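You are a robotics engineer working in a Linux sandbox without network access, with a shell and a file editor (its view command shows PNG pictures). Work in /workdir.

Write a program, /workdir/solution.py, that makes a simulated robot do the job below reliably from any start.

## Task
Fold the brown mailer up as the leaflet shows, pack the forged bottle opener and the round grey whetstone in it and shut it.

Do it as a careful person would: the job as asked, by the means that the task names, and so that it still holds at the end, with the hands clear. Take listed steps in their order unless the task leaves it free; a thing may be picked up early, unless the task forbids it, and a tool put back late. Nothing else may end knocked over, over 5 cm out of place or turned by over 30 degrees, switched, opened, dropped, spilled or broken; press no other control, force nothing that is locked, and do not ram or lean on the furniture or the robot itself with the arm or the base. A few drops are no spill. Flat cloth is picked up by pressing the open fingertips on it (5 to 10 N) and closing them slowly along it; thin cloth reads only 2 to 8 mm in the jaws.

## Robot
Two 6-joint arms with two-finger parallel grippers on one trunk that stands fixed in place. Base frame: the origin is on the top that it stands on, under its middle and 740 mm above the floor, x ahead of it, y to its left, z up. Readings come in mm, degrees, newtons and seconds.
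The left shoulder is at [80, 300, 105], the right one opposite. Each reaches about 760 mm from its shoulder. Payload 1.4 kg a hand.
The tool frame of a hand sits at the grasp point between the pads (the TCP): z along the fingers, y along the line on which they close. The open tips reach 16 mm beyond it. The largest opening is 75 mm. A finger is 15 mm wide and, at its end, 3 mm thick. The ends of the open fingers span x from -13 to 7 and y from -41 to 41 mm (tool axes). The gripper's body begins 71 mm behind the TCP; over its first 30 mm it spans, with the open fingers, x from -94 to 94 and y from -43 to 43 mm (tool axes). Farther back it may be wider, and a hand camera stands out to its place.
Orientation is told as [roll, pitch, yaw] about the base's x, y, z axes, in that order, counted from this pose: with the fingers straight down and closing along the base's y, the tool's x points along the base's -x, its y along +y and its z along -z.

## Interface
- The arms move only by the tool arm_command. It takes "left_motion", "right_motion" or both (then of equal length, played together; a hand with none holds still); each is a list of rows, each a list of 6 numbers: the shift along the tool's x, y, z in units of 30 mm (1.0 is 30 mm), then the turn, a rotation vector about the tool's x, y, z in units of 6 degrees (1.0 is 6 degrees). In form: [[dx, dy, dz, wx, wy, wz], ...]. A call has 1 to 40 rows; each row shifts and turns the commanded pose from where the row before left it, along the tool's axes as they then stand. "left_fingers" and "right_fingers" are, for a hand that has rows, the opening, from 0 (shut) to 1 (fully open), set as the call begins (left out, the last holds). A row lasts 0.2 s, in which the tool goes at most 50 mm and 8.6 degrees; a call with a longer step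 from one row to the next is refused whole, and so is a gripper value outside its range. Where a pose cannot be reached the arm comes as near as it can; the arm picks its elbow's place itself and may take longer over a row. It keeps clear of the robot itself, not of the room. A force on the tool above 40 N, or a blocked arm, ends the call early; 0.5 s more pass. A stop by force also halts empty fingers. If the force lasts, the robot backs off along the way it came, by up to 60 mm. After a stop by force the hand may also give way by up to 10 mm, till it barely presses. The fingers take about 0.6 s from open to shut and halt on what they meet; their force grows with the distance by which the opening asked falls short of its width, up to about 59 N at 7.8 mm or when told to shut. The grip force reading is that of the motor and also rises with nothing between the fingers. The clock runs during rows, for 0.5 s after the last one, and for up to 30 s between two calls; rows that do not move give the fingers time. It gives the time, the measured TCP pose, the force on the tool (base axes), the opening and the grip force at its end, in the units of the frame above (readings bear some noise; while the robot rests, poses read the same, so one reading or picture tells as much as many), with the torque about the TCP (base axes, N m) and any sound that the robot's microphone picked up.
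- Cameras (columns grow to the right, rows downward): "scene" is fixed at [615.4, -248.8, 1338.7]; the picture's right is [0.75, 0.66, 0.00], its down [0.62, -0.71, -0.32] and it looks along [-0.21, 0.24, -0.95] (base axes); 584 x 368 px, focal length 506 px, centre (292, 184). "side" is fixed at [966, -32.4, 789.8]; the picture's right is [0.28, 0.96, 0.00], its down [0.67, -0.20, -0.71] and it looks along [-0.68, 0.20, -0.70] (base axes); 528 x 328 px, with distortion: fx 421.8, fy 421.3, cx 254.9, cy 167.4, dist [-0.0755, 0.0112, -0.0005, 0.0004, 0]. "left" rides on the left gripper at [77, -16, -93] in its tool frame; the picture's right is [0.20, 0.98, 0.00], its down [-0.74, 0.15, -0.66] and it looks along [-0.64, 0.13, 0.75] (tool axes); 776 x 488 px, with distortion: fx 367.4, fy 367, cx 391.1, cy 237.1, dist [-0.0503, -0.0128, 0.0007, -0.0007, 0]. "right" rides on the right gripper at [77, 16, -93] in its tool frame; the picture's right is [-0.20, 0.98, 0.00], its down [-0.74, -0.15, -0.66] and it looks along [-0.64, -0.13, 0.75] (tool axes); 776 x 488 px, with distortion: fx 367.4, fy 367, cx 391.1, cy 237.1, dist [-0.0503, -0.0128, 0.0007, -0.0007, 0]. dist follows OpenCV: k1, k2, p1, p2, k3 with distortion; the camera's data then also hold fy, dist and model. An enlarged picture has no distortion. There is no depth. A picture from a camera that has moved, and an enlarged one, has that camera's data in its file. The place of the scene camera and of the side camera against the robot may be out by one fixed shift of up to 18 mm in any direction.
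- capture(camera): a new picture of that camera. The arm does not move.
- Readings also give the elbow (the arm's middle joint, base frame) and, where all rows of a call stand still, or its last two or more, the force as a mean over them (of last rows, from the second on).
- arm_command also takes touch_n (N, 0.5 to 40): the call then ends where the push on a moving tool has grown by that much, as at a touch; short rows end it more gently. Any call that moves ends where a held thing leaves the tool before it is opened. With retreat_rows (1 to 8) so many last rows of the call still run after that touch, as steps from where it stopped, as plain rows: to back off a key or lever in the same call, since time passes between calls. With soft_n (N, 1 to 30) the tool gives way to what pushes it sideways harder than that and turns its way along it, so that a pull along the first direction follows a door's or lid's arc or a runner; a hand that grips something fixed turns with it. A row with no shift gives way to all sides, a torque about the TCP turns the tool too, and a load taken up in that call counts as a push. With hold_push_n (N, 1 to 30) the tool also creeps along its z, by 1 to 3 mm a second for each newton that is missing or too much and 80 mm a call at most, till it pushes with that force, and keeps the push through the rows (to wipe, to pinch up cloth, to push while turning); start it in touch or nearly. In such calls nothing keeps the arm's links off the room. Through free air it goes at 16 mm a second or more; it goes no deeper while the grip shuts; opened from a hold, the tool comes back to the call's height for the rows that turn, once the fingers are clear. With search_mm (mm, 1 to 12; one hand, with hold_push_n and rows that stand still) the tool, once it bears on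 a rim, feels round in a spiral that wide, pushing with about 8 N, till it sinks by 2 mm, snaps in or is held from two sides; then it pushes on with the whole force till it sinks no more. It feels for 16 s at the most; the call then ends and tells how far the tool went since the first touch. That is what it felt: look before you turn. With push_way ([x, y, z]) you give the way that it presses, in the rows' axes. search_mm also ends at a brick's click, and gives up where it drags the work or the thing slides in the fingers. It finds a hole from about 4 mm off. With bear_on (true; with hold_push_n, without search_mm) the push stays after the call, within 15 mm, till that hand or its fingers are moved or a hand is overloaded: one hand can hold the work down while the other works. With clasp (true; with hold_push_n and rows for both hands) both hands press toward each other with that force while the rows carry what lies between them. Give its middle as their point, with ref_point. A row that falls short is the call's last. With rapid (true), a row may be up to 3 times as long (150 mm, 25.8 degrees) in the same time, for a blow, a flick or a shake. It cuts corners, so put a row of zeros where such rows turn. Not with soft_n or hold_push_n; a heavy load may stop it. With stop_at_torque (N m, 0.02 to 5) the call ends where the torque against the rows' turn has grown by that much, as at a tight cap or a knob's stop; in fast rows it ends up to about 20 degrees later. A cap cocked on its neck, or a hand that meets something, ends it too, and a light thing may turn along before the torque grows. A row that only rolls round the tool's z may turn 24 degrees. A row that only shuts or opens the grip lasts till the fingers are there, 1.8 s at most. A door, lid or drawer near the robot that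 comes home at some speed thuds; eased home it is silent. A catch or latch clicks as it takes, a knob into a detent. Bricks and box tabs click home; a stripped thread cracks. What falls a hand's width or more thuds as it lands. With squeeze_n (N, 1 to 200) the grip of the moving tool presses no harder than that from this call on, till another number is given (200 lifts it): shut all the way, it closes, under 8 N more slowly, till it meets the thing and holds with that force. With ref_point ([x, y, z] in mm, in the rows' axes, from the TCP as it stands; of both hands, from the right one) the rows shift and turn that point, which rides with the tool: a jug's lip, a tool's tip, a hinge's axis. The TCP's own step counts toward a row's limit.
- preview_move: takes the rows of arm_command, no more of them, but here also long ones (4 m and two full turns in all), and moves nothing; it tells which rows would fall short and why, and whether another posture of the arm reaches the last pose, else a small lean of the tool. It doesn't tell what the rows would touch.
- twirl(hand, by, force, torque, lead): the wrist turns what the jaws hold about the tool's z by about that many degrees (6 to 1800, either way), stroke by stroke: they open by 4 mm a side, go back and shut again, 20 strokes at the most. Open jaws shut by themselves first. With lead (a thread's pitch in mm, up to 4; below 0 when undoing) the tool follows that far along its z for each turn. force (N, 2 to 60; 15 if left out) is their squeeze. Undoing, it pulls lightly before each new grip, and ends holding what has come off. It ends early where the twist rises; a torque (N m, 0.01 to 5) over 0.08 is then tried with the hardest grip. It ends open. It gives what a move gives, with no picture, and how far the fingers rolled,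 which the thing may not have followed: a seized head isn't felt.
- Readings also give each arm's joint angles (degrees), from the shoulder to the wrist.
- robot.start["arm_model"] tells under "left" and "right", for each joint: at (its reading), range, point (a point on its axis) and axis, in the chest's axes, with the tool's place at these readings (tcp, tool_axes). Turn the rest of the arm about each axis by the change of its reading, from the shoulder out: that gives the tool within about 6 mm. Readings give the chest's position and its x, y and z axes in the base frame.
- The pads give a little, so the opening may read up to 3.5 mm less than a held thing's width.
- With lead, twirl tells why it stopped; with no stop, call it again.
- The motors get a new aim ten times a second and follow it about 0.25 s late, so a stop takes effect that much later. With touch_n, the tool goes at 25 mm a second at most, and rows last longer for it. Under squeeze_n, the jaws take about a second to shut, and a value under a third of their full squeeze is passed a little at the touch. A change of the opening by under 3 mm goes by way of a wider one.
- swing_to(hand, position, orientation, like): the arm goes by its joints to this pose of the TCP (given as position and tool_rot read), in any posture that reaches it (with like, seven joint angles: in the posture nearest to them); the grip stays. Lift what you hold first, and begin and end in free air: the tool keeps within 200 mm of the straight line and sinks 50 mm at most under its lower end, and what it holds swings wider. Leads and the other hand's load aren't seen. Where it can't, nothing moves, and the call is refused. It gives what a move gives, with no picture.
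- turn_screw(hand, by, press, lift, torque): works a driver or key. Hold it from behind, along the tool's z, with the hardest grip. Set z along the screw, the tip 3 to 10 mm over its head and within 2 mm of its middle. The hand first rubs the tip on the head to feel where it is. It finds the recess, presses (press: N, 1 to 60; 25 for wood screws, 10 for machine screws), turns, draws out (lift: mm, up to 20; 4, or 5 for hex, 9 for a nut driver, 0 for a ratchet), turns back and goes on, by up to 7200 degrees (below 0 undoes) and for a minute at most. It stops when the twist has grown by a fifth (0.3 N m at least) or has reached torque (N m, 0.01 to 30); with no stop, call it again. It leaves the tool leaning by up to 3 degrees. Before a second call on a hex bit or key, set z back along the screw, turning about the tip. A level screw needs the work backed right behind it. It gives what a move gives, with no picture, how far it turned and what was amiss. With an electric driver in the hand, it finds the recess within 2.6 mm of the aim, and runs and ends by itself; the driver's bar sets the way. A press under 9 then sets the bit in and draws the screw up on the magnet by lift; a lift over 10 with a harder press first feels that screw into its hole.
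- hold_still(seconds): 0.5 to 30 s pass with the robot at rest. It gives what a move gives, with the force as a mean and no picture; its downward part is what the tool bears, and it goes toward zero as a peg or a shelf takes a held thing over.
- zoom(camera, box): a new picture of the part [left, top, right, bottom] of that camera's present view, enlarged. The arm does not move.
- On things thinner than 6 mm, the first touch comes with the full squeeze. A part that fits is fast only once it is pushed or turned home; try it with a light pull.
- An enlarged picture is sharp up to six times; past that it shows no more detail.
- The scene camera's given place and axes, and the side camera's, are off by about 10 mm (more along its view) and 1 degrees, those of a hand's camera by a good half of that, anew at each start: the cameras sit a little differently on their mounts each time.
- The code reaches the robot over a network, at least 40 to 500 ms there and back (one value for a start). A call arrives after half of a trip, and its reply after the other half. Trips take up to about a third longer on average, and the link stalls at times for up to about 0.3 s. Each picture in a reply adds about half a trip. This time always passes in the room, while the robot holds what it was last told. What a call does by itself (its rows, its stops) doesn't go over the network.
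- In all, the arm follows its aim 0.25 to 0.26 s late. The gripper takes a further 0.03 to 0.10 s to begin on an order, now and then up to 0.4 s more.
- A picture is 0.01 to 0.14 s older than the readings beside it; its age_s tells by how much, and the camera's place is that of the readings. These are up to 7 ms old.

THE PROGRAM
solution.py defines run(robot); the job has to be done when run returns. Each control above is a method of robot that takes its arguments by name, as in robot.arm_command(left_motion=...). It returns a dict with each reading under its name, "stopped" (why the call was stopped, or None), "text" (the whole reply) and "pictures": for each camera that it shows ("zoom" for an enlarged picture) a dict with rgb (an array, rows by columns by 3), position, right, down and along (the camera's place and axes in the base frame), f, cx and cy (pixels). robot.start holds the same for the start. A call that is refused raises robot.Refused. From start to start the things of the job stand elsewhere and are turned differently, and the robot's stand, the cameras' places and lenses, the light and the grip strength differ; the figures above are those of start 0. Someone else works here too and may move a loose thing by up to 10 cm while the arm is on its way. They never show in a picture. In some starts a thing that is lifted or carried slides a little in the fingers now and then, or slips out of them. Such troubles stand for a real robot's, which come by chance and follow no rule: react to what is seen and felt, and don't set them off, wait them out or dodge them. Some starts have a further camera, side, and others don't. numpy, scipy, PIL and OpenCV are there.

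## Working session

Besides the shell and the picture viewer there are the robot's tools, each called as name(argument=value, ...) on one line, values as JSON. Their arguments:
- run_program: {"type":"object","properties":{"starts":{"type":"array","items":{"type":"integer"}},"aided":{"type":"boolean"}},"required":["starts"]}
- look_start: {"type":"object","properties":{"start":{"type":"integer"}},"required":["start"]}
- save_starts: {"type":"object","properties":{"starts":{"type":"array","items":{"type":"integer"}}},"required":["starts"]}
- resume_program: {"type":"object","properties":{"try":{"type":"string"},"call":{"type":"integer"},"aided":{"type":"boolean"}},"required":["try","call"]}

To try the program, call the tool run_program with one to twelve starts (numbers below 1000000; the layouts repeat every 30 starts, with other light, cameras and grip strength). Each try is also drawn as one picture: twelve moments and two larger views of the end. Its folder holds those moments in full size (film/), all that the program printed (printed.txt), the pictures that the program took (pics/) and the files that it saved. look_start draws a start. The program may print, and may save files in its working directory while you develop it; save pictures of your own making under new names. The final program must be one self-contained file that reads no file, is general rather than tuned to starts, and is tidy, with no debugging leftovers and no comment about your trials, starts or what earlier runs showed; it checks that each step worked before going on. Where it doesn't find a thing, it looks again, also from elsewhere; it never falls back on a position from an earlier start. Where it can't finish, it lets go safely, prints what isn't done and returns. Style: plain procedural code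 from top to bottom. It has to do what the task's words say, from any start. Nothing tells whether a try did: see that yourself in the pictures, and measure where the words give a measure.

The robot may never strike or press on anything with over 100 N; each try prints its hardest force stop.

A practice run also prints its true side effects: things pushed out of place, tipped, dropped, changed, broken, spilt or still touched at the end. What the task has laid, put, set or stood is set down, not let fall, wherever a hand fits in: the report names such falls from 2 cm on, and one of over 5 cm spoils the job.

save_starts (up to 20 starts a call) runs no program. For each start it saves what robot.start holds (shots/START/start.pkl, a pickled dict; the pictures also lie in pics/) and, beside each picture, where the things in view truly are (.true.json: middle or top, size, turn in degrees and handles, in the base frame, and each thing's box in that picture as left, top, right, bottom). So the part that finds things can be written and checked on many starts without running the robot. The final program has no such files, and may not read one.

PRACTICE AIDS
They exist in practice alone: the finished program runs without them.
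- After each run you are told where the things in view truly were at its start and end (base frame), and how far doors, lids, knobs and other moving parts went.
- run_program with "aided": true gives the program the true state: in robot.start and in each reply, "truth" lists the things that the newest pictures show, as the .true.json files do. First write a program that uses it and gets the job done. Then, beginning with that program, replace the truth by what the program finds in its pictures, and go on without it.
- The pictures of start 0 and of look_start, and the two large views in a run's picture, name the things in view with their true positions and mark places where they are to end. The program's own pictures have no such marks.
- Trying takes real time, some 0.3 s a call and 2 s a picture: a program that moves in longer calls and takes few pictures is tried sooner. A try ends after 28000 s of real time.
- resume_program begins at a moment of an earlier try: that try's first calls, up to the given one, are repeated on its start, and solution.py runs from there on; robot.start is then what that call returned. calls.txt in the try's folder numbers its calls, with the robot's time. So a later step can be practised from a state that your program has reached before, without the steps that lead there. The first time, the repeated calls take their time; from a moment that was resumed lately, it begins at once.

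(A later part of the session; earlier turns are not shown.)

```bash
cd /workdir; cat dev/fold.py
```

```text
def porch(s, camera=45):
    """Where the hand on side s waits and looks, clear of the flaps."""
    return pose([190 * s, -5, 95], posed(s, 18, -8, camera))


def withdraw(s, shift, *way, end=True):
    """Takes a hand off the card by a shift, then along that way to its porch."""
    hand = HAND[s]
    place, axes = hand_pose(hand)
    ease = [pose(place, axes, push=-3 * UP), pose(place + 3 * UP, axes)] if state["extra"][hand].any() else []
    move(hand, ease + [pose(place + shift, axes), *way] + [porch(s)] * end, step=25, turn=8)


def hold(s, place, axes, force=16, way=(), up=70, loose=None, opening=0, slant=(0, 0, 0)):
    """Presses the mailer on the table with a hand's fingertips."""
    place = np.array(place, float)
    move(HAND[s], [*way, pose(place + up * UP, axes), pose(place + 22 * UP, axes)], opening, step=25, turn=8)
    doubt(3, 1.5)
    look(HAND[s], loose)
    move(HAND[s], [pose(place + 5 * UP, axes), pose(place - UP, axes)] + [pose(place - UP, axes, push=k * force * (slant - UP)) for k in (0.4, 0.7, 1)], step=8)


def behind_front(angle, out, push=0.0, away=0.0, up=0.0, opening=40, x=25):
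    """The right hand's nearer finger on the front wall: at its edge while it is low, then on its outer face."""
    axes = spin(X, 15) @ posed(1, out, 0, 0)
    depth = np.clip(58.6 * np.sin(np.radians(angle)) - 4, 4, 15) if angle < 75 else 0
    inset = np.interp(angle, (75, 95, 120, 140), (14, 11, 11, 14), left=0)
    place = on_panel("front", {"front": angle}, x, inset - 111.1)[0]
    point = [0, -np.sign(axes[1, 1]) * opening / 2, 16 - depth]
    return pose(place - away * Y + up * UP, axes, point, push * spin(-X, angle - 90 if angle > 90 else -(90 - angle) / 3) @ Y)


def grasp_front():
    """Draws the front wall upright and takes it between the right hand's fingers."""
    angle = fold("front")
    move("right", [behind_front(angle, 30, away=12, up=60), behind_front(angle, 30, away=12, up=14)], 40)
    doubt(2, 1)
    see("right", {"front": 5})
    angle = fold("front")
    move("right", [behind_front(angle, 30, away=9), behind_front(angle, 30, 1)], step=6); say("met", "right")
    for angles in (np.arange(angle, 50, 8), (54, 64, 74, 88)):
        move("right", [behind_front(a, 24 + a / 4, 2.5) for a in angles], step=6); say("drawn", "right")
    move("right", [behind_front(88, 46, opening=12)], 12)
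    move("right", [cranked(0, -10)], step=10)
    grip("right", 0); say("gripped", "right")
    if width("right") < 1:
        raise Stuck("the front wall is not between the fingers")
    state["folds"]["front"] = 80


def cranked(back, roll, press=0.0, drive=0.0, away=0.0):
    """The right hand on the front wall, with the base swung up about the back crease; it rolls as far as it can."""
    axes = posed(1, 48, 0, 0)
    for short, less in product(range(0, 20, 2), range(25)):
        base, turn = spin(-X, back - short), spin(-X, roll - less)
        place = [25, 52.5, CARD / 2] + base @ Y * -105 + turn @ (32 * UP - away * axes[:, 2])
        waypoint = pose(place, turn @ axes, push=base @ (press * Y + drive * UP))
        if solve("right", waypoint)[2] > 1.5:
            break
    return waypoint


def raise_front():
    """Folds the front wall well past upright with a fingertip, so that it stays standing."""
    def behind(angle, push=0.0, away=0.0, up=0.0):
        return behind_front(angle, 34, push, away, up, x=16)

    angle = fold("front")
    move("right", [behind(angle, away=12, up=40), behind(angle, away=8)], 40)
    move("right", [behind(a, 2 if a < 70 else 2.8) for a in np.arange(angle, 130, 10)] + [behind(142, 4)], step=10); say("over", "right"); shot("front", (500, -100, 200))
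    call("hold_still", seconds=12)
    move("right", [behind(a) for a in (125, 100, 70)] + [behind(70, away=6, up=40)], step=15)
    state["folds"]["front"] = 78
    confirm("right", "front", 58, {}); say("front", "right")


def hold_floor(**options):
    """The left hand presses two fingertips on the floor, slanting toward the front wall."""
    hold(-1, [-54, 22, CARD], posed(-1, 34, 0, 0), 20, up=90, opening=30, slant=-0.16 * Y, **options)


def raise_back():
    """Creases the back wall: with it flat on the table, the base is swung right over it by the front wall."""
    withdraw(-1, [-20, 20, 30], end=False)
    state["belief"][:3] = BENCH - [40, 0, 0]
    move("right", [cranked(0, 4, 0, -1)], step=10); say("nearer", "right")
    state["folds"]["front"] = 94
    doubt(4, 2)
    hold(-1, [-50, 82, CARD], posed(-1, 33, 28, 8), 16, up=30)
    move("right", [cranked(back, 4 + back / 5, back / 18, 0.5 + back / 40) for back in range(8, 109, 10)], step=14); say("cranked", "right", "left"); shot("cranked", (500, -100, 200))
    withdraw(-1, [-25, 22, 15], pose([-215, 140, 80], posed(-1, 30, 15, 8)), pose([-260, 110, 130], posed(-1, 25, 0, 8)), end=False); say("left", "right")
    for back, roll in ((120, 32), (132, 39), (143, 45)):
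        move("right", [cranked(back, roll, 5, back / 32)], step=12); say("over", "right")
    move("right", [cranked(150, 45, 5, 7)], step=12); say("over", "right")
    call("hold_still", seconds=25)
    move("right", [cranked(back, 4 + back / 4.5) for back in (126, 110, 90, 70, 50, 30, 15, 0)], step=16); say("flat", "right"); shot("flat", (500, -100, 200))
    state["folds"]["back"] = 72


def raise_walls():
    travel({HAND[s]: [porch(s)] for s in HAND}, {"left": 0})
    if fold("back") < 55:
        hold(-1, [0, 25, CARD], posed(-1, 34, 12, 0))
        grasp_front()
        raise_back()
    else:
        hold_floor()
        grasp_front()
        withdraw(-1, [-20, 0, 70])
    state["belief"][:3] = BENCH
    move("right", [cranked(0, -10, 0, -1)], step=10)
    state["folds"]["front"] = 80
    doubt(6, 2)
    hold_floor(way=[porch(-1)], loose={"back": 8, "lid": 4})
    grip("right", 30)
    move("right", [cranked(0, -12, away=65)]); say("free")
    state["folds"]["front"] = 45
    confirm("right", "back", 55, {"front": 10}); say("free"); shot("free", (500, -100, 200))
    raise_front()
    withdraw(-1, [-20, 0, 70])
    move("right", [porch(1)], step=25, turn=8)


def fold_ear(s, wall):
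    """Sweeps an ear far round with a fingertip, so that it stays turned in."""
    hand, name, sy = HAND[s], wall + " ear" + TAG[s], 1 if wall == "back" else -1
    stance = {"front": [(42, -13, 110), (44, -13, 110), (46, -13, 110), (48, -13, 112), (48, -13, 115)],
              "back": [(60, 0, 80), (58, -10, 95), (54, -18, 112), (50, -25, 125), (45, -28, 133)]}[wall]

    def behind(angle, off=3.0, push=0.0, shift=(0, 0, 0)):
        place, panel = on_panel(name, {name: angle}, s * 129, sy * 74.5, off)
        axes = posed(s, *[np.interp(angle, (0, 35, 70, 105, 140), values) for values in zip(*stance)])
        return pose(place + np.array(shift) * [s, 1, 1], axes, push=push * panel[:, 2])

    move(hand, [pose([195 * s, sy * 45, 70], behind(0)[1]), behind(0, 18, 0, (42, 0, 26))], 0, step=25, turn=8)
    doubt(2, 1)
    see(hand, {wall: 4, name: 4})
    move(hand, [behind(0, 16)] + [behind(a, 3, 1.2) for a in range(0, 131, 15)] + [behind(142, 3, 1.6)], step=12, rest=15); say("swept", hand); shot(name, (400 * s, -200, 300))
    move(hand, [behind(a, 4) for a in (125, 100, 75)] + [behind(60, 10), behind(60, 14, 0, (30, 0, 25))], step=14)
    state["folds"][name] = 78
    confirm(hand, name, 62, {wall: 6}); say("ear", hand)


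def fold_ears(s):
    hold(-s, [-12 * s, 0, CARD], posed(-s, 32, -4, 0), up=90)
    for wall in ("front", "back"):
        if fold(wall + " ear" + TAG[s]) < 62:
            fold_ear(s, wall)
    move(HAND[s], [porch(s)], step=25, turn=8)
    withdraw(-s, [-35 * s, 0, 85])


def on_wall(s, tip=0.0, press=0.0, away=0.0):
    """The hand on side s with the front wall between its fingers, and the mailer tipped toward that side."""
    axes = spin(X, 90 - fold("front")) @ posed(s, 33, 0, 0)
    place = on_panel("front", {}, 38 * s, -84.5, -CARD / 2)[0] - away * axes[:, 2]
    edge, turn = X * 99 * s, spin(s * Y, tip)
    return pose(edge + turn @ (place - edge), turn @ axes, push=-press * UP)


def grasp_wall(s, least, aside=0):
    """The hand on side s takes the front wall, holds it at least that steep, and slides the mailer
    to its stand, or that far along its length from there."""
    hand = HAND[s]
    move(hand, [pose([110 * s, -60, 120], posed(s, 30, -8, 10)), on_wall(s, away=58)], 36, step=25, turn=8)
    doubt(3, 1.5)
    see(hand, {"front": 8})
    move(hand, [on_wall(s)], step=10)
    grip(hand, 0); say("holding", hand)
    if not 1 < width(hand) < 8:
        raise Stuck("the front wall is not between the fingers")
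    state["folds"]["front"] = max(fold("front"), least)
    state["belief"][:3] = STAND - [0, aside, 0]
    move(hand, [on_wall(s, press=1)], step=10, turn=3)
    follow(hand, on_wall(s)[0][0])
    doubt(4, 2)


def let_go_wall(s, *angles):
    """Takes the strain off the front wall, lets it back to these angles and opens the fingers."""
    for angle in (fold("front"), *angles):
        state["folds"]["front"] = angle
        move(HAND[s], [on_wall(s)], rest=1)
    grip(HAND[s], 20)
    move(HAND[s], [on_wall(s, away=60)], step=15)


def follow(hand, x):
    """The mailer has gone along its length with this hand, which is at x on it."""
    state["belief"][:2] += (hand_pose(hand)[0][0] - x) * box_frame()[1][:2, 0]


def press_ears(s):
    """Presses both ears on side s down with the two fingertips, which holds the front and back walls upright."""
    hand, ears = HAND[s], {"front ear" + TAG[s]: -1, "back ear" + TAG[s]: 1}
    loose = {"front": 4, "back": 3, **dict.fromkeys(ears, 8)}

    def astride(walls, up=0.0, force=0.0):
        front, back = (on_panel(name, walls, 132.2 * s, 99.4 * sy, -CARD / 2)[0] for name, sy in ears.items())
        across = unit(back - front)
        axes = pointing(np.cross(across, np.cross(posed(s, 25, 0, 0)[:, 2], across)), s * np.cross(across, UP))
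        return pose((front + back) / 2 + up * UP, axes, push=-force * UP), np.linalg.norm(back - front) - 3

    for _ in range(3):
        for up in (50, 14):
            waypoint, opening = astride({}, up)
            move(hand, [waypoint], opening)
            doubt(2, 1)
            look(hand, loose)
        waypoint, opening = astride({})
        move(hand, [astride({}, 5)[0], waypoint, astride({}, 0, 5)[0]], opening, step=5); say("landed", hand)
        for t in (0.5, 1):
            waypoint, opening = astride({name: fold(name) + t * (goal - fold(name)) for name, goal in zip(loose, (93, 93, 90, 90))}, 0, 7)
            move(hand, [waypoint], opening, step=3, squeeze_n=8); say("pressed", hand)
        if (hand_pose(hand)[0] - hand_goal(hand))[2] > -7:
            state["folds"].update(front=90, back=90)
            return
        lift(hand, by=45)
    raise Stuck("the fingers slid off the ears")


def over_side(s, at, outer, curl, out, front, opening, push=0.0, off=2.0):
    """The hand on side s with its inner fingertip on the side flap, that far from the mailer's middle;
    with an opening below zero it is the outer fingertip."""
    tag, top = TAG[s], min(curl * 0.5, 60)
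    folds = {"outer" + tag: outer, "top" + tag: top, "inner" + tag: curl - top}
    place, panel = on_panel(("outer" if at < 160 else "inner") + tag, folds, at * s, -5, off)
    axes = posed(s, out, -front, 90)
    return pose(place, axes, TIP + Y * np.sign(-s * axes[0, 1]) * opening / 2, push * panel[:, 2])


def lift_flat_side(s):
    """One hand tips the mailer, so that the other gets a finger under the side flap and raises it. Gives the way over the top."""
    hand, holder = HAND[s], HAND[-s]
    start, before = over_side(s, 153, 33, 0, 50, 0, 24), hand_pose(holder)[0][0]
    move(holder, [on_wall(-s, tip=23)], turn=4); say("tipped", holder)
    move(hand, [pose([215 * s, -5, 45], *start[1:3]), start], step=15); shot("under", (0, -500, 200))
    move(holder, [on_wall(-s), on_wall(-s, press=16)], turn=4); say("lowered", hand, holder); shot("lowered", (0, -500, 200))
    follow(holder, before)
    rows = ((153, 48, 0, 48, 2), (153, 62, 0, 45, 5), (153, 76, 0, 42, 8))
    move(hand, [over_side(s, *row, 24, 1.5) for row in rows], step=8); say("raised", hand); shot("raised", (0, -500, 200))
    rows = ((170, 80, 6, 38, 11), (184, 88, 22, 34, 14), (194, 92, 46, 32, 16), (194, 94, 70, 28, 21), (194, 94, 96, 26, 26))
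    return [over_side(s, *row, 60, 1.2) for row in rows] + [over_side(s, 194, 92, 102, 24, 27, 48, 1.5)]


def lift_creased_side(s):
    """Raises a side flap that is curled already, with the outer finger. Gives the way over the top."""
    move(HAND[-s], [on_wall(-s, press=16)])
    way = [over_side(s, 138, 50, 0, 50, 4, -72, off=14)] + [over_side(s, 138, outer, 0, 48, 8, -72, 1) for outer in (52, 64, 76)]
    move(HAND[s], [pose([200 * s, -5, 45], *way[0][1:3]), *way], 72, step=9); say("raised", HAND[s]); shot("raised", (0, -500, 200))
    return [over_side(s, 138, 91, 0, *row, 1.5) for row in ((48, 10, -60), (38, 18, -60), (30, 25, -60), (28, 27, -48))]


def raise_side(s):
    """One hand holds the front wall, while the other sweeps the side flap up and over the ears and keeps it there."""
    hand, holder = HAND[s], HAND[-s]
    grasp_wall(-s, 77 if s == 1 else 83, -s * 30)
    move(hand, [pose([250 * s, 5, 80], posed(s, 42, 0, 90))], 24, step=25, turn=8)
    look(hand, {"back": 5}); say("shifted", hand, holder)
    *way, last = lift_creased_side(s) if fold("top" + TAG[s]) + fold("inner" + TAG[s]) > 50 else lift_flat_side(s)
    state["folds"]["front"] = 92
    move(holder, [on_wall(-s, press=16)])
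    move(hand, way, 60, step=9); say("over", hand, holder); shot("over", (0, -500, 200))
    if s * (hand_pose(hand)[0] - hand_goal(hand))[0] > 14:
        raise Stuck("the finger did not get under the side flap")
    move(hand, [last], 48, step=8); say("caught", hand, holder)
    let_go_wall(-s, 83)
    state["folds"].update({name + TAG[s]: angle for name, angle in (("outer", 88), ("top", 70), ("inner", 32), ("front ear", 90), ("back ear", 90))})
    shot("caught", (200, -500, 200)); mark("over" + TAG[s])


def roll_side(s):
    """Pinches the inner side wall down over the ears. Rolling the shut fingers outward lifts its tabs
    over the floor; rolling them inward drives the tabs into their slots."""
    hand, tag = HAND[s], TAG[s]

    def rolled(out, force=0.0, up=0.0):
        return pose(place + up * UP, posed(s, out, -27, 90), push=-force * UP)

    state["clicks"] = 0
    for curl, out, opening in ((116, 19, 41), (132, 8, 35), (146, -4, 30), (152, -13, 27)):
        move(hand, [over_side(s, 192, 90, curl, out, 27, opening, off=0)], opening, step=8, rest=1, squeeze_n=30); say("pinch", hand); fine(tag)
        follow(hand, hand_goal(hand)[0])
    place = hand_pose(hand)[0] + 3 * s * X + 2 * UP
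    for again in range(3):
        if again:
            move(hand, [rolled(-13)], 28, rest=1)
            place = np.array([place[0] - s, -3, 41])
            move(hand, [rolled(-13)], step=4); say("deeper", hand); fine(tag)
        move(hand, [rolled(-13, 3 * again)], 0, rest=2); say("shut", hand); fine(tag)
        for out in (-7, -2, 3, 8, 13):
            move(hand, [rolled(out)], turn=1); say("roll", hand); fine(tag)
            if width(hand) < 9.7:
                break
        if width(hand) < 7.5:
            raise Stuck("the side wall is not between the fingers")
        place = hand_pose(hand)[0]
        for out in (-9, -13, -17, -21):
            move(hand, [rolled(out, 8)], turn=1); say("back", hand); fine(tag)
            if state["clicks"] > 1:
                break
        if state["clicks"]:
            break
    move(hand, [rolled(-8)], 26, rest=1, squeeze_n=200); say("opened", hand); fine(tag)
    if not state["clicks"]:
        raise Stuck("the side wall's tabs did not click")
    state["locked"].add(s)
    state["folds"].update({name + tag: 90 for name in ("outer", "top", "inner", "front ear", "back ear")}, front=84, back=85)
    mark("rolled" + tag)
    follow(hand, 95.5 * s + hand_pose(hand)[0][0] - place[0])


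def square_side(s):
    """Presses the top of a locked side wall level."""
    hand, axes = HAND[s], posed(s, 0, -27, 90)
    move(hand, [pose([94 * s, -5, 76], axes)], step=10)
    for x in (94 * s, 91.5 * s):
        move(hand, [pose([x, -5, 71], axes)], 0, rest=2)
        move(hand, [pose([x, -5, 62], axes, push=-force * UP) for force in (0, 6, 11, 15)], step=4); say("home", hand); fine(TAG[s])
        lift(hand, by=8)


def close_side(s):
    """Folds a side flap up, over the ears and down, till its two tabs click into the floor."""
    if s in state["locked"]:
        return
    raise_side(s)
    kept = state["belief"][:3].copy()
    if s == 1:
        press_ears(-s)
    else:
        hold(-s, [-95 * s, -18, 62], posed(-s, 43, -16, 90), 12, up=50)
    state["belief"][:3] = kept
    mark("pressed" + TAG[s])
    roll_side(s)
    square_side(s)
    withdraw(s, [15 * s, -10, 40])
    withdraw(-s, [-10 * s, 0, 40])
    doubt(5, 2)
    see(HAND[s], {"front": 6, "back": 6}); say("side"); shot("side", (0, -500, 300)); fine(TAG[s])
```

```bash
cd /workdir; cat dev/arm.py dev/see.py
```

```text
# The arms: joint ranges, stiffness (N mm per radian) and link lengths.
SIDE = {"left": 1, "right": -1}
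RANGE = np.array([[-148, 173], [-88, 118], [2, 175], [-88, 88], [2, 178], [-118, 118]], float)
STIFFNESS = np.array([80, 80, 80, 10, 10, 10]) * 1e3
UPPER, FORE, FORE_BEND, WRIST, TOOL = 264.0, 252.24, np.radians(13.76), 74.0, np.array([44.1, 0, 165.9])
UP, TIP = np.array([0, 0, 1.0]), np.array([0, 0, 16.0])
FINGER = [(16, -5, 5, 0, 2.5), (0, -13, 7, 0, 4.5), (-10, -24, 7, 0, 6.5), (-20, -35, 7, 0, 10),
          (-35, -52, 8, 0, 16.5), (-57, -85, 10, 0, 26)]
state = {}


def about(i, angle):
    """Rotation about the x, y or z axis, in radians."""
    m, j, k = np.eye(3), (i + 1) % 3, (i + 2) % 3
    m[j, j] = m[k, k] = np.cos(angle)
    m[k, j], m[j, k] = np.sin(angle), -np.sin(angle)
    return m


def turn_of(matrix):
    """Rotation vector in degrees."""
    return np.degrees(Rotation.from_matrix(matrix).as_rotvec())


def forward(hand, joints):
    """Place and axes of the TCP."""
    s, q = SIDE[hand], np.radians(joints)
    a, b, c = q[1], q[1] + q[2] - FORE_BEND, q[1] + q[2] + q[3]
    swing = about(2, -s * q[0])
    wrist = swing @ [20 + UPPER * np.sin(a) + FORE * np.sin(b) + WRIST * np.sin(c), 0,
                     UPPER * np.cos(a) + FORE * np.cos(b) + WRIST * np.cos(c)] + [60, 300 * s, 105]
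    axes = swing @ about(1, c) @ about(0, -s * (q[4] - np.pi / 2)) @ about(2, -s * q[5])
    return wrist + axes @ TOOL, axes


def inverse(hand, place, axes):
    """Joint angles for a pose of the TCP, and by how much they stay within reach."""
    s = SIDE[hand]
    w = place - axes @ TOOL - [60, 300 * s, 105]
    swing = np.arctan2(w[1], w[0])
    m = about(2, -swing) @ axes
    pitch = np.arctan2(m[0, 2], m[2, 2]) % (2 * np.pi)
    r, z = np.hypot(w[0], w[1]) - 20 - WRIST * np.sin(pitch), w[2] - WRIST * np.cos(pitch)
    bend = np.arccos(np.clip((r * r + z * z - UPPER ** 2 - FORE ** 2) / (2 * UPPER * FORE), -1, 1))
    lift = np.arctan2(r, z) - np.arctan2(FORE * np.sin(bend), UPPER + FORE * np.cos(bend))
    q = np.degrees([-s * swing, lift, bend + FORE_BEND, pitch - lift - bend - FORE_BEND,
                    np.pi / 2 - s * np.arcsin(np.clip(-m[1, 2], -1, 1)), -s * np.arctan2(m[1, 0], m[1, 1])])
    return q, min(np.min(q - RANGE[:, 0]), np.min(RANGE[:, 1] - q), UPPER + FORE - np.hypot(r, z))


def jacobian(hand, joints, point):
    """Shift of a point of the tool (mm) and the tool's turn (degrees) for one degree of each joint."""
    place, axes = forward(hand, joints)
    columns = []
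    for step in np.eye(6) * 0.01:
        p, r = forward(hand, joints + step)
        d = r @ axes.T
        columns.append(np.r_[p + r @ point - place - axes @ point, np.degrees([d[2, 1], d[0, 2], d[1, 0]])] / 0.01)
    return np.array(columns).T


def call(name, **arguments):
    """One call to the robot; keeps the newest readings and counts the clicks that it hears."""
    try:
        reply = getattr(state["robot"], name)(**arguments)
    except state["robot"].Refused as refusal:
        raise Stuck("a call was refused: %s" % refusal)
    if "left_position" in reply:
        state["reply"] = reply
        state["clicks"] += reply["text"].count("click")
    return reply


def joints_read(hand):
    return np.delete(np.array(state["reply"][hand + "_joint angles"], float), 2)


def joints_now(hand):
    """The joint readings, refined by the pose reading."""
    reply = state["reply"]
    axes = Rotation.from_euler("xyz", reply[hand + "_tool_rot"], degrees=True).as_matrix() @ np.diag([-1.0, 1, -1])
    q = joints_read(hand)
    p, r = forward(hand, q)
    slope = jacobian(hand, q, np.zeros(3))
    miss = np.r_[reply[hand + "_position"] - p, turn_of(axes @ r.T)]
    weight = np.diag([1, 1, 1, 4, 4, 4]) / 0.3 ** 2
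    return q + np.linalg.solve(slope.T @ weight @ slope + np.eye(6) / 0.12 ** 2, slope.T @ weight @ miss)


def offsets(hand):
    """By how much the true joint angles differ from their readings."""
    return state["belief"][3:9] if hand == "left" else state["belief"][9:15]


def box_frame():
    x, y, yaw = state["belief"][:3]
    return np.array([x, y, 0.0]), spin(UP, yaw)


def width(hand):
    return state["reply"][hand + "_width"]


def hand_pose(hand, point=TIP):
    """Where a point of the tool truly is, and the tool's axes, in the box's frame."""
    p, r = forward(hand, joints_now(hand) + offsets(hand))
    centre, frame = box_frame()
    return frame.T @ (p + r @ point - centre), frame.T @ r


def pose(place, axes, point=TIP, push=(0, 0, 0)):
    """A waypoint in the box's frame: that point of the tool at that place, pushing with that force."""
    return np.array(place, float), axes, np.array(point, float), np.array(push, float)


def pointing(z, x):
    """Tool axes with the fingers along z and the camera's side toward x."""
    z = unit(z)
    x = unit(np.array(x, float) - z * np.dot(x, z))
    return np.stack([x, np.cross(z, x), z], 1)


def solve(hand, waypoint):
    """Joint readings at a waypoint, the extra aim that gives its push, and the room left in reach."""
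    place, axes, point, push = waypoint
    centre, frame = box_frame()
    q, room = inverse(hand, centre + frame @ (place - axes @ point), frame @ axes)
    extra = np.zeros(6)
    if push.any():
        extra = np.degrees(np.degrees(jacobian(hand, q, point)[:3].T @ (frame @ push)) / STIFFNESS)
    q = q - offsets(hand)
    return q, extra, min(room, inverse(hand, *forward(hand, q + extra))[1])


def within_range(hand, waypoint, extra):
    """Joint readings for a waypoint. At the end of a joint's range the point stays in place and the tool turns."""
    q, _, room = solve(hand, waypoint)
    low, high = RANGE[:, 0] + 1 - extra, RANGE[:, 1] - 1 - extra
    if room < -25:
        raise Stuck("the %s arm cannot reach that far" % hand)
    if np.all((low < q) & (q < high)):
        return q
    place, axes = forward(hand, q)

    def miss(x):
        p, r = forward(hand, x)
        return np.r_[p - place + (r - axes) @ waypoint[2], turn_of(r @ axes.T) / 2]

    print("   RANGE", hand, q)
    return least_squares(miss, np.clip(q, low + 0.1, high - 0.1), bounds=(low, high), xtol=1e-4).x


def trace(hand, waypoints, step, turn):
    """Joint goals and extra aims, one for each row, along straight lines through the waypoints."""
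    p, r = forward(hand, state["goal"][hand] + offsets(hand))
    centre, frame = box_frame()
    p, r, had, out = frame.T @ (p - centre), frame.T @ r, state["extra"][hand], []
    for place, axes, point, push in waypoints:
        start, rotation = p + r @ point, turn_of(axes @ r.T)
        extra = solve(hand, (place, axes, point, push))[1]
        count = int(np.ceil(max(np.linalg.norm(place - start) / step, np.linalg.norm(rotation) / turn,
                                np.abs(extra - had).max() / 2.5, 1)))
        for t in np.arange(1, count + 1) / count:
            between = pose(start + t * (place - start), Rotation.from_rotvec(np.radians(rotation * t)).as_matrix() @ r, point)
            out.append((within_range(hand, between, had + t * (extra - had)), had + t * (extra - had)))
        p, r, had = place - axes @ point, axes, extra
    return out


def take_stock(hand):
    """Takes the measured pose as the commanded one, as the robot does at the start and after a stop."""
    q = joints_now(hand)
    state["goal"][hand], state["aim"][hand] = q, forward(hand, q)
    state["extra"][hand], state["lead"][hand] = np.zeros(6), np.zeros(6)


def play(plans, fingers=None, rest=0, retries=1, **options):
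    """Runs joint goals on one or both arms, leading each joint by its friction. After a jolt it goes on once."""
    fingers, count = fingers or {}, max(len(plan) for plan in plans.values())
    aims = {}
    for hand, plan in plans.items():
        plan = plan or [(state["goal"][hand], state["extra"][hand])]
        at, lead, aims[hand] = joints_now(hand), state["lead"][hand], []
        if state["extra"][hand].any():
            at = state["goal"][hand]
        for q, extra in plan + plan[-1:] * (max(count, 1) - len(plan)):
            moving = np.abs(q - at) > 0.1
            lead = np.where(moving, np.sign(q - at), lead)
            at = np.where(moving, q, at)
            aims[hand].append(np.clip(q + extra + lead * state["slack"][hand] + state["bias"][hand],
                                      RANGE[:, 0] + 0.5, RANGE[:, 1] - 0.5))
        state["goal"][hand], state["extra"][hand], state["lead"][hand] = *plan[-1], lead
    rows = {hand: [] for hand in plans}
    for i in range(max(count, 1)):
        ends = {hand: forward(hand, aims[hand][i]) for hand in plans}
        parts = max(int(max(np.linalg.norm(ends[h][0] - state["aim"][h][0]) / 48,
                            np.linalg.norm(turn_of(state["aim"][h][1].T @ ends[h][1])) / 8.4)) + 1 for h in plans)
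        for hand in plans:
            (p, r), (p1, r1) = state["aim"][hand], ends[hand]
            rotation = turn_of(r.T @ r1) / parts
            for _ in range(parts):
                rows[hand].append([float(v) for v in np.r_[r.T @ (p1 - p) / parts / 30, rotation / 6]])
                r = r @ Rotation.from_rotvec(np.radians(rotation)).as_matrix()
            state["aim"][hand] = ends[hand]
    for hand in plans:
        rows[hand] += [[0.0] * 6] * rest
    for first in range(0, len(rows[hand]), 40):
        arguments = {h + "_motion": rows[h][first:first + 40] for h in plans}
        arguments.update({h + "_fingers": float(np.clip(mm / 75, 0, 1)) for h, mm in fingers.items()})
        reply = call("arm_command", **arguments, **options)
        if reply["stopped"] or "out of reach" in reply["text"]:
            why = reply["stopped"] or "out of reach"
            nearly = all(np.linalg.norm(reply[hand + "_position"] - forward(hand, state["goal"][hand])[0]) < 14 for hand in plans)
            plans = {hand: plans.get(hand) or [(state["goal"][hand], state["extra"][hand])] for hand in (SIDE if reply["stopped"] else plans)}
            for hand in plans:
                take_stock(hand)
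            if "touch_n" in options or not reply["stopped"] and nearly:
                return
            left_go, jolted = "left the tool" in why, "passed its limit" in why
            if left_go and state["carrying"]:
                raise Stuck("the %s slipped out of the fingers" % state["carrying"][0])
            if not left_go and not (jolted and retries):
                raise Stuck("a move was stopped: " + why[:90])
            done = max(min(range(len(plan)), key=lambda i: np.abs(plan[i][0] - state["goal"][hand]).max()) for hand, plan in plans.items())
            return play({hand: plan[min(done, len(plan) - 1):] for hand, plan in plans.items()}, fingers, rest, retries - jolted, **options)


def move(hand, waypoints, opening=None, step=20, turn=6, rest=0, **options):
    """Moves one hand along straight lines; step and turn are those of a row of 0.2 s."""
    play({hand: trace(hand, waypoints, step, turn)}, None if opening is None else {hand: opening}, rest, **options)


def swing(goals, fingers=None):
    """Moves hands through free air to lists of joint angles."""
    plans = {}
    for hand, stations in goals.items():
        q, plans[hand] = state["goal"][hand], []
        for goal in np.array(stations, float):
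            count = int(np.abs((goal - q) / [5, 5, 6, 7, 7, 8]).max()) + 2
            plans[hand] += [(q + (goal - q) * t, np.zeros(6)) for t in np.arange(1, count + 1) / count]
            q = goal
    play(plans, fingers)


def travel(waypoints, fingers=None):
    """Moves hands through free air, joint by joint."""
    swing({hand: [within_range(hand, waypoint, 0) for waypoint in way] for hand, way in waypoints.items()}, fingers)


class Stuck(Exception):
    """A step that cannot be done."""


def finger_points(opening, side):
    """Corners of one finger in the tool's frame, section by section."""
    return np.array([[(x, side * (opening / 2 + y), z) for x in (x0, x1) for y in (y0, y1)] for z, x0, x1, y0, y1 in FINGER], float)


def tool_view(hand):
    """A new picture of a hand's camera, with the camera's place in the tool's frame."""
    pic = dict(call("capture", camera=hand)["pictures"][hand])
    s = SIDE[hand]
    u, _, v = np.linalg.svd([[0.2028 * s, 0.9792, 0], [-0.7390, 0.1531 * s, -0.6561], [-0.6425, 0.1331 * s, 0.7547]])
    pic["right"], pic["down"], pic["along"] = u @ v
    pic["position"] = np.array([77.3, -15.7 * s, -93.2])
    return moved(pic, *state["mount"][hand], np.zeros(3))


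def find_tip(pic, opening, side):
    """The middle of the last few pixels of a fingertip that is seen against the card."""
    tip, root = project(pic, [[3, side * (opening / 2 + 1.5), 16], [3, side * (opening / 2 + 4.5), -10]])[0]
    corner, ahead = tip.astype(int) - [60, 40], unit(tip - root)
    part = tint(cv2.GaussianBlur(pic["rgb"], (0, 0), 0.7))[corner[1]:corner[1] + 115, corner[0]:corner[0] + 120]
    warmth = cv2.GaussianBlur(part[..., 0] + part[..., 1] + part[..., 2], (0, 0), 1.0)
    level = (np.percentile(warmth, 3) + np.percentile(warmth, 60)) / 2
    blob = cv2.morphologyEx((warmth < level).astype(np.uint8), cv2.MORPH_OPEN, np.ones((5, 5), np.uint8))
    count, labels, stats, _ = cv2.connectedComponentsWithStats(blob)
    if count < 2:
        return None
    points = np.argwhere(labels == 1 + np.argmax(stats[1:, 4]))[:, ::-1]
    end = points[np.argsort(points @ ahead)[-30:]].mean(0) + corner
    size = 4
    grid = (np.stack(np.meshgrid(*[np.arange(-16 * size, 16 * size + 1) / size] * 2), -1) + end)
    bright = sample(pic["rgb"].astype(np.float32), grid) @ np.array([0.6, 0.4, 0], np.float32)
    bright = cv2.GaussianBlur(bright, (0, 0), 2.0)
    near = np.linalg.norm(grid - end + 7 * ahead, axis=-1) < 3
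    dark, light = np.median(bright[near]), np.median(bright[(grid - end) @ ahead > 7])
    if light < 1.25 * dark:
        return None
    blob = cv2.morphologyEx((bright < (dark + light) / 2).astype(np.uint8), cv2.MORPH_OPEN, np.ones((13, 13), np.uint8))
    labels = cv2.connectedComponents(blob)[1]
    points = grid[labels == np.median(labels[near])]
    return points[np.argsort(points @ ahead)[-70 * size * size:]].mean(0)


def find_mount(hand):
    """Finds how a hand's camera sits, from its open fingertips over the card."""
    state["mount"][hand] = np.eye(3), np.zeros(3)
    pic, opening = tool_view(hand), 75.0
    tips = [find_tip(pic, opening, side) for side in (-1, 1)]
    if tips[0] is None or tips[1] is None:
        return False
    marks = np.array([[TIP_MARK[0], side * (opening / 2 + TIP_MARK[1]), TIP_MARK[2]] for side in (-1, 1)])
    spread, x = np.array([0.4, 0.4, 0.4, 6, 6, 6]), np.zeros(6)

    def mount(x):
        turn = Rotation.from_rotvec(np.radians(x[:3])).as_matrix()
        return turn, x[3:] + pic["position"] - turn @ pic["position"]

    def miss(x):
        return np.r_[(project(moved(pic, *mount(x), np.zeros(3)), marks)[0] - tips).ravel() / 0.5, x / spread]

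    fit = least_squares(miss, x)
    state["mount"][hand] = mount(fit.x)
    return np.sum(fit.fun ** 2) < 60


TIP_MARK = (3.3, 1.8, 15.8)


def finger_mask(pic, opening):
    """Where the hand's own fingers are in its picture."""
    mask = np.zeros(pic["rgb"].shape[:2], np.uint8)
    for side in (-1, 1):
        sections = project(pic, finger_points(opening, side))[0]
        for a, b in zip(sections[:-1], sections[1:]):
            cv2.fillConvexPoly(mask, cv2.convexHull(np.clip(np.r_[a, b], -3000, 3000).astype(np.int32)), 1)
    mask[int(0.8 * len(mask)):] = 1
    return cv2.dilate(mask, np.ones((17, 17), np.uint8))


def doubt(place=0.0, yaw=0.0):
    """Allows that the box has moved by about that much."""
    state["spread"][:3, :3] += np.diag([place, place, yaw]) ** 2


def look(hand, loose=None, reaches=(24, 12, 6, 4, 3), share=0.35):
    """Fits the mailer in a hand's picture; corrects the box's place, the arm's offsets and the loose folds."""
    pic = tool_view(hand)
    block, q = finger_mask(pic, width(hand)), joints_now(hand)
    own = slice(3, 9) if hand == "left" else slice(9, 15)
    change = np.abs(q - state["looked"][hand]).max()
    state["spread"][own, own] += np.eye(6) * (0.1 + 0.01 * min(change, 60)) ** 2
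    state["looked"][hand] = q
    tip, axes = hand_pose(hand)
    slope, frame = np.zeros((6, 15)), box_frame()[1]
    arm = jacobian(hand, q + offsets(hand), TIP)
    slope[:3, own], slope[3:, own] = frame.T @ arm[3:], frame.T @ arm[:3]
    slope[3:, :2], slope[2, 2], slope[3:, 2] = -frame.T[:, :2], -1, -np.radians(np.cross(UP, tip))
    expected = slope @ state["spread"] @ slope.T
    sd = np.sqrt(np.diag(expected))
    fit = fit_view(moved(pic, axes, tip - axes @ TIP, np.zeros(3)), state["folds"], loose or {},
                   2 * sd[:3] + 0.5, 2 * sd[3:] + 1.5, tip, reaches, block)
    if fit is None or fit["good"] < 40 or fit["share"] < share:
        return None
    noise = np.repeat((0.1, 0.2) if hand in state["calibrated"] else (1.5, 12), 3)
    gain = state["spread"] @ slope.T @ np.linalg.inv(expected + fit["cover"][:6, :6] + np.diag(noise ** 2))
    state["belief"] += gain @ fit["change"][:6]
    state["spread"] = (np.eye(15) - gain @ slope) @ state["spread"]
    state["folds"] = fit["folds"]
    return fit


def see(hand, loose=None):
    """Looks; where the mailer isn't as expected, looks again with more doubt."""
    fit = look(hand, loose)
    if fit is None:
        doubt(15, 5)
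        fit = look(hand, {name: 2 * spread for name, spread in (loose or {}).items()}, WIDE)
    if fit is None:
        raise Stuck("the mailer does not look as it should")


def confirm(hand, name, least, loose):
    """Checks that a panel stays folded at least that far."""
    see(hand, {**loose, name: UNSURE})
    if fold(name) < least:
        raise Stuck("the %s panel stands at only %.0f degrees" % (name.rstrip("+-"), fold(name)))


def begin(robot):
    state.update(robot=robot, reply=robot.start, belief=np.zeros(15), folds={}, calibrated=set(), locked=set(), things={}, carrying=None, clicks=0,
                 spread=np.diag([15.0, 15, 2] + [0.7, 1, 1, 2.5, 2.5, 2.5] * 2) ** 2)
    state["shift"] = {camera: np.zeros(3) for camera in ("scene", "side") if camera in robot.start["pictures"]}
    state["not at"], state["ring side"], state["misses"] = {OPENER: [], STONE: []}, 1, dict.fromkeys(SIDE, 0)
    for key in ("goal", "aim", "extra", "lead", "slack", "bias", "mount", "looked"):
        state[key] = {}
    for hand in SIDE:
        q = joints_now(hand)
        state["goal"][hand], state["looked"][hand], state["aim"][hand] = q, q, forward(hand, q)
        for key in ("extra", "lead", "bias"):
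            state[key][hand] = np.zeros(6)
        state["slack"][hand] = np.array([0.33, 0.75, 0.5, 0.33, 0.5, 0.5])
        state["mount"][hand] = np.eye(3), np.zeros(3)
```

```bash
cd /workdir; cat dev/find.py dev/main.py dev/dbg.py
```

```text
CARD_TINT = np.array([0.12, 0.17])


def robot_mask(pic, skip=None):
    """Where the robot stands in a picture."""
    limbs = [([10, 0, 0], [10, 0, 50], 55), ([10, 0, 0], [10, 0, 1000], 25)]
    for hand, s in SIDE.items():
        place, axes = forward(hand, joints_now(hand))
        foot, elbow, wrist = np.array([60, 300 * s, 0]), state["reply"][hand + "_elbow"], place - axes @ TOOL
        limbs += [(foot - [0, 70, 0], foot + [0, 70, 0], 45), (foot, foot + 130 * UP, 55), (foot + 105 * UP, elbow, 45)]
        if hand != skip:
            limbs += [(elbow, wrist, 55), (wrist, place - 80 * axes[:, 2], 75), (wrist, place, 45), (wrist, place + axes @ [87, 0, -105], 25)]
    mask = np.zeros(pic["rgb"].shape[:2], np.uint8)
    for a, b, radius in limbs:
        for (u, v), depth in zip(*project(pic, np.linspace(a, b, 24))):
            if depth > 100 and max(abs(u), abs(v)) < 3000:
                cv2.circle(mask, (int(u), int(v)), int(pic["f"] * radius / depth), 1, -1)
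    return mask


def picture(camera):
    """A new picture with its camera in the base frame, and with a mask of the robot."""
    if camera not in SIDE:
        pic = call("capture", camera=camera)["pictures"][camera]
        return {**pic, "mask": robot_mask(pic), "position": pic["position"] + state["shift"][camera]}
    pic = tool_view(camera)
    place, axes = forward(camera, joints_now(camera) + offsets(camera))
    pic = {**moved(pic, axes, place, np.zeros(3)), "mask": finger_mask(pic, width(camera))}
    pic["mask"] |= robot_mask(pic, camera)
    return pic


def from_above(pic, centre, half, cell, height):
    """A picture laid out on a level plane round a place: its tints, and where they are valid."""
    steps = np.arange(-int(half / cell), int(half / cell) + 1) * cell
    x, y = np.meshgrid(centre[0] + steps, centre[1] + steps)
    points = np.stack([x, y, np.full(x.shape, height)], -1)
    uv, depth = project(pic, points)
    rows, columns = pic["mask"].shape
    valid = (depth > 30) & (uv[..., 0] > 1) & (uv[..., 0] < columns - 2) & (uv[..., 1] > 1) & (uv[..., 1] < rows - 2)
    valid &= np.linalg.norm(points - pic["position"], axis=-1) < 4 * pic["position"][2]
    uv = np.clip(uv, -10, 2000)
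    return sample(tint(cv2.GaussianBlur(pic["rgb"], (0, 0), 0.7)), uv), valid & (sample(pic["mask"], uv) == 0)


def best_match(evidence, shape, centre, cell, yaws):
    """The place, turn and score at which a stencil fits a map of evidence best."""
    middle, best = (len(shape) - 1) / 2, (-np.inf, None)
    for yaw in yaws:
        stencil = cv2.warpAffine(shape, cv2.getRotationMatrix2D((middle, middle), -float(yaw), 1), shape.shape)
        scores = cv2.matchTemplate(evidence.astype(np.float32), stencil, cv2.TM_CCORR)
        _, score, _, at = cv2.minMaxLoc(scores)
        if score > best[0]:
            best = score, np.r_[centre[:2] + (np.array(at) - (len(scores) - 1) / 2) * cell, yaw]
    return best[1], best[0] / np.abs(shape).sum()


def find_mailer(pic, centre, reach, yaws):
    """The mailer's place and turn near a place, from its colour against the table, and how well it fits."""
    cell, half = 5.0, 300
    card, eye = np.zeros((int(2 * half / cell) + 1,) * 2, np.uint8), to_box(pic["position"])
    for name, turn, shift in zip(NAMES, *panel_frames(state["folds"])):
        corners = np.array([(x, y, CARD) for x, y in PANELS[name][3]]) @ turn.T + shift
        shadow = eye[:2] + (corners[:, :2] - eye[:2]) * (eye[2] - CARD) / (eye[2] - corners[:, 2:])
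        cv2.fillConvexPoly(card, np.round((shadow + half) / cell).astype(np.int32), 1)
    shape = card * np.where(cv2.erode(card, np.ones((13, 13))), 0.3, 1.0) - (cv2.dilate(card, np.ones((13, 13))) - card)
    colour, valid = from_above(pic, centre, half + reach, cell, CARD)
    if valid.sum() < 300:
        return None, 0.0
    bright = valid & (colour[..., 0] > np.percentile(colour[valid, 0], 85) - 0.45)
    counts = np.histogram2d(*colour[bright, 1:].T, bins=100, range=[[-0.3, 0.7]] * 2)[0]
    counts, (da, db) = cv2.GaussianBlur(counts, (0, 0), 2), np.round(CARD_TINT * 100).astype(int)
    pairs = counts[:-da, :-db] * counts[da:, db:]
    brown = np.array(np.unravel_index(pairs.argmax(), pairs.shape)) / 100 - 0.295 + CARD_TINT
    like = np.clip(3 - np.linalg.norm(colour[..., 1:] - brown, axis=-1) / 0.036, -1, 1)
    like[colour[..., 0] < np.median(colour[bright, 0]) - 0.8] = -0.3
    return best_match(like * valid, shape.astype(np.float32), np.array(centre, float), cell, yaws)


# The two things to pack.
OPENER, STONE = "bottle opener", "whetstone"


def ground_of(colour, valid):
    """Each cell's brightness and warmth against the table's, and which cells show table or card."""
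    warmth = colour[..., 1] + colour[..., 2]
    bright = valid & (colour[..., 0] > np.percentile(colour[valid, 0], 80) - 0.4) & (colour[..., 1] > -0.1)
    counts = cv2.GaussianBlur(np.histogram(warmth[bright], 150, (-0.5, 1))[0].astype(np.float32)[None], (0, 0), 2)[0]
    peak = np.argmax((counts > 0.4 * counts.max()) & (counts >= np.roll(counts, -1)))
    warmth = warmth - (peak / 100 - 0.495)
    light = colour[..., 0] - np.median(colour[bright & (np.abs(warmth) < 0.05), 0])
    return light, warmth


def find_thing(name, pic, centre, reach, cell):
    """A thing's place and turn near a place, and how well it fits: the opener is dark, the stone bluer than the table."""
    half = 85
    colour, valid = from_above(pic, centre, half + reach, cell, 8.5 if name == OPENER else 17)
    if valid.sum() * cell ** 2 < 8000:
        return None, 0.0
    light, warmth = ground_of(colour, valid)
    x, y = np.meshgrid(*[np.arange(-int(half / cell), int(half / cell) + 1) * cell] * 2)
    if name == OPENER:
        away = np.minimum(np.maximum(np.abs(x + 19) - 47, np.abs(y) - 8), np.abs(np.hypot(x - 45, y) - 17.5) - 3.5)
        evidence, gap, yaws = np.clip((-0.5 - light) / 0.2, -1, 1), 4, range(0, 360, 5)
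        evidence[(evidence < 0) & ((warmth < -0.07) | (colour[..., 1] < -0.1))] = 0
    else:
        away, gap, yaws = np.hypot(x, y) - 26, 2, [0]
        evidence = np.clip((-0.06 - warmth) / 0.03, -1, 1) * (light > (-0.7 if reach < 200 else -0.2))
    within, around = away < 0, (away > gap) & (away < gap + 12)
    shape = (within / within.sum() - around / around.sum()).astype(np.float32)
    return best_match(evidence * valid, shape, np.array(centre, float), cell, yaws)


def find_leaflet(pic):
    """The middle of the leaflet's lower edge, its turn, and how well it fits: rows of drawings on pale paper that leans back."""
    cell, reach, pad, centre, marks = 10.0, 80, 28, np.array([200.0, 0]), []
    drawings, margins = [(x, -1.3) for x in (-150, -120, -15, 15, 120, 150)], [(x, 2) for x in (-200, -68, 68, 200)]
    rows = [(-22, [(x, -1.5) for x in range(-180, 181, 60)])] + [(up, drawings + margins) for up in (42, 133, 218)]
    for up, row in rows + [(up, [(x, 0.5) for x in range(-180, 181, 60)]) for up in (8, 90, 176)]:
        colour, valid = from_above(pic, centre, (reach + pad) * cell, cell, max(up, 0) * 0.89)
        light, warmth = ground_of(colour, valid)
        paper = np.clip((light - 3 * warmth - 0.2) / 0.15, -1, 1) * valid
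        marks += [(paper * weight, np.array([x, up * (0.45 if up > 0 else 1), 0])) for x, weight in row]
    best = None, 0.0
    for yaw in range(0, 360, 4):
        shifts = [pad + np.round(spin(UP, yaw)[:2] @ point / cell).astype(int) for _, point in marks]
        scores = sum(paper[j:j + 2 * reach + 1, i:i + 2 * reach + 1] for (paper, _), (i, j) in zip(marks, shifts))
        j, i = np.unravel_index(scores.argmax(), scores.shape)
        best = max(best, (np.r_[centre + (np.array([i, j]) - reach) * cell, yaw], scores.max() / 70), key=lambda match: match[1])
    return best


def centre_tray():
    grasp_wall(-1, 88)
    let_go_wall(-1)
    move("left", [porch(-1)], step=25, turn=8)


def let_go():
    """Sets down what is carried, opens the fingers, draws the hands back along them and raises the arms."""
    if state["carrying"]:
        (name, hand), state["carrying"] = state["carrying"], None
        place, axes = hand_pose(hand)
        state["things"][name][:2] = from_box(*place[:2])
        if width(hand) > JAWS[name][1]:
            with suppress(Stuck):
                move(hand, [pose([*place[:2], 0], axes)], step=5, touch_n=10)
    for s, hand in HAND.items():
        place, axes = hand_pose(hand)
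        with suppress(Stuck):
            move(hand, [pose(place, axes)])
        with suppress(Stuck):
            grip(hand, width(hand) + 14)
            if place[2] < 230:
                move(hand, [pose(place - 60 * axes[:, 2] + up * UP, axes) for up in (0, 25)], step=15)
        with suppress(Stuck):
            if fold("back") > 30 and np.linalg.norm(place[:2]) < 230:
                move(hand, [aside(s)], step=25, turn=8)
    swing({hand: [ALOFT] for hand in SIDE}, dict.fromkeys(SIDE, 40))


def spring_back():
    """Walls that are not locked open again once they are let go."""
    limits = {} if state["locked"] else {"front": 74, "back": 72}
    for s in HAND.keys() - state["locked"]:
        limits.update({name + TAG[s]: most for name, most in (("outer", 52), ("top", 48), ("front ear", 82), ("back ear", 82))})
    state["folds"].update({name: most for name, most in limits.items() if fold(name) > most})


def find_again(unsure):
    """Finds the mailer anew from above, and with the hands' cameras how these panels stand."""
    for camera in state["shift"]:
        found, score = find_mailer(picture(camera), state["belief"][:2], 180, state["belief"][2] + np.arange(-42, 43, 3))
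        print("   again", camera, found, score)
        if score > 0.25:
            state["belief"][:3] = found
            break
    doubt(10, 4)
    if state["folds"]:
        view = beside if len(state["locked"]) == 2 and fold("lid") < 30 else porch
        travel({HAND[s]: [aside(s), view(s)] for s in HAND})
        loose = {"front": 9, "back": 9, **dict.fromkeys(unsure, UNSURE)}
        if not any([look(hand, loose, WIDE) for hand in SIDE]):
            raise Stuck("the mailer does not look as it should")


def attempt(step, arguments, unsure):
    """Does a step. Where it goes wrong, frees the hands, takes a new look and tries again."""
    for again in range(4):
        try:
            if again:
                find_again(unsure)
            step(*arguments)
            return True
        except Stuck as trouble:
            print("Trouble: %s." % trouble); say("RETRY")
            with suppress(Stuck):
                let_go()
            spring_back()
    return False


# What is done, by which function with which arguments, and the panels that it folds.
STEPS = [
    ("find the things", survey, [], []),
    ("set the bottle opener aside", clear_away, [OPENER], []),
    ("set the whetstone aside", clear_away, [STONE], []),
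    ("slide the mailer into place", place_mailer, [], []),
    ("lift the front wall", prise, [], ["front"]),
    ("raise the front and back walls", raise_walls, [], ["back", "front"]),
    ("turn the right ears in", fold_ears, [1], ["front ear+", "back ear+"]),
    ("turn the left ears in", fold_ears, [-1], ["front ear-", "back ear-"]),
    ("lock the right side wall", close_side, [1], ["outer+", "top+", "inner+"]),
    ("lock the left side wall", close_side, [-1], ["outer-", "top-", "inner-"]),
    ("set the tray straight", centre_tray, [], []),
    ("pack the bottle opener", pack, [OPENER], []),
    ("pack the whetstone", pack, [STONE], []),
    ("crease the lid's wings", crease_wings, [], ["wing+", "wing-"]),
    ("fold the right wing in", fold_wing, [1], ["wing+"]),
    ("fold the left wing in", fold_wing, [-1], ["wing-"]),
    ("fold the tuck", crease_tuck, [1], ["tuck"]),
    ("shut the lid", shut_lid, [1], ["lid", "tuck"]),
]


def run(robot):
    begin(robot)
    for i, (_, *step) in enumerate(STEPS):
        if not attempt(*step):
            print("Not done: %s." % "; ".join(text for text, *_ in STEPS[i:]))
            return
    with suppress(Stuck):
        travel({HAND[s]: [aside(s)] for s in HAND})
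    print("The mailer is folded, packed and shut.")


# ---- development only ----
import os, builtins, pickle, copy, base64, zlib, time as _time
np.set_printoptions(precision=1, suppress=True, linewidth=220)
_LOG = open('log.txt', 'w'); _D = {'n': 0, 'log': [], 'truth': {}, 'looks': 0}
def print(*a): builtins.print(*a, file=_LOG, flush=True)
def _note(r):
    for t in r.get('truth') or []: _D['truth'][t['name'].replace('brown mailer ', '')] = dict(t, n=_D['n'])
_call = call
def call(name, **a):
    r = _call(name, **a); _D['n'] += 1; _note(r)
    rem = [l for l in r['text'].split('\n') if l and not l.startswith(('stops so far', 'time', 'left_', 'right_', 'chest', 'left joints', 'right joints'))] if name == 'arm_command' else []
    if rem: print('   REMARK', _D['n'], rem)
    _D['log'].append([_D['n'], name, {k: v for k, v in r.items() if k != 'pictures'}, snap()])
    if len(_D['log']) % 10 == 0: dump()
    return r
def snap(): return copy.deepcopy({k: v for k, v in state.items() if k != 'robot'} | {'reply': {k: v for k, v in state['reply'].items() if k not in ('pictures', 'truth', 'arm_model')}})
def dump(): pickle.dump(_D['log'], open('log.pkl', 'wb'))
TN = {'front wall': 'front', 'back wall': 'back', 'lid': 'lid', 'tuck flap': 'tuck'}
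for _s, _t in (('right', '+'), ('left', '-')):
    for _a, _b in (('outer wall', 'outer'), ('wall top', 'top'), ('inner wall', 'inner'), ('front ear', 'front ear'), ('back ear', 'back ear'), ('lid wing', 'wing')):
        TN[_s + ' ' + _a] = _b + _t
def true_folds(): return {TN[k]: t['now'] for k, t in _D['truth'].items() if k in TN}
def true_box(): b = _D['truth']['brown mailer']; return np.array([*b['centre'][:2], b['yaw']])
def say(tag='', *hands):
    out = [tag, '#%d' % _D['n'], 't%.0f' % state['reply']['time']]
    for h in hands:
        p, r = hand_pose(h); out += [h[0].upper(), p.round().astype(int), 'w%.0f' % width(h), 'off', (p - hand_goal(h)).round().astype(int)]
    if 'brown mailer' in _D['truth']:
        b = _D['truth']['brown mailer']
        out += ['| box', true_box().astype(int), b['centre'][2], b['tilt'], ' '.join('%s%s=%.0f' % ('' if t['n'] == _D['n'] else '~', TN[k].replace('front ear', 'fe').replace('back ear', 'be'), t['now']) for k, t in _D['truth'].items() if k in TN and abs(t['now']) > 0.9)]
    print(*out)
def mark(name): _D['log'][-1][3] = snap(); print('MARK', name, _D['n']); dump()
def restore(robot, blob):
    _D['n'], s, _D['truth'] = pickle.loads(zlib.decompress(base64.b64decode(blob))); state.update({'clicks': 0, 'locked': set(), 'misses': dict.fromkeys(SIDE, 0), **s}); state['robot'] = robot
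_look = look
def look(hand, *a, **k):
    fit = _look(hand, *a, **k)
    _D['log'][-1][3] = snap()
    if fit is None: print('   look', hand, _D['n'], 'FAILED'); return None
    im = fit['camera']['rgb'][:, :, ::-1].copy()
    for u, g in zip(*fit['marks']): cv2.circle(im, (int(round(u[0] * 16)), int(round(u[1] * 16))), 18, (0, 255, 0) if g else (0, 0, 255), -1, cv2.LINE_AA, 4)
    cv2.putText(im, '%d %s' % (_D['n'], hand), (5, 24), 0, 0.8, (0, 255, 255), 2); cv2.imwrite('fit_%03d.jpg' % _D['n'], im)
    loose = (a[0] if a else k.get('loose')) or {}
    print('   look', hand, _D['n'], 'good', fit['good'], '%.2f' % fit['share'], 'chg', fit['change'][:6], 'box', state['belief'][:3], 'dq', offsets(hand), ' '.join('%s=%.0f(%.0f)' % (n, fit['folds'][n], s) for n, s in zip(loose, fit['sd'][6:])))
    return fit
def shot(*a, **k): pass
def force(h):
    q = joints_now(h); dq = state['goal'][h] + state['extra'][h] - q
    return box_frame()[1].T @ np.linalg.lstsq(np.degrees(jacobian(h, q, TIP)[:3]).T[:5] / STIFFNESS[:5, None], np.radians(dq)[:5], rcond=None)[0]
def fine(t):
    F = true_folds()
    if 'top' + t in F: print('       ', ' '.join('%s=%.1f' % (k, F[k + t]) for k in ('outer', 'top', 'inner')), 'grip', state['reply'][HAND[1 if t == '+' else -1] + '_grip_force'], state['reply'][HAND[1 if t == '+' else -1] + '_width'])
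def things_true():
    return ' '.join('%s %s z%d t%d'%(k[-6:],np.r_[t['centre'][:2],t['yaw']].astype(int),t['centre'][2],t.get('tilt',0)) for k,t in _D['truth'].items() if k[-6:] in('opener','tstone'))
```

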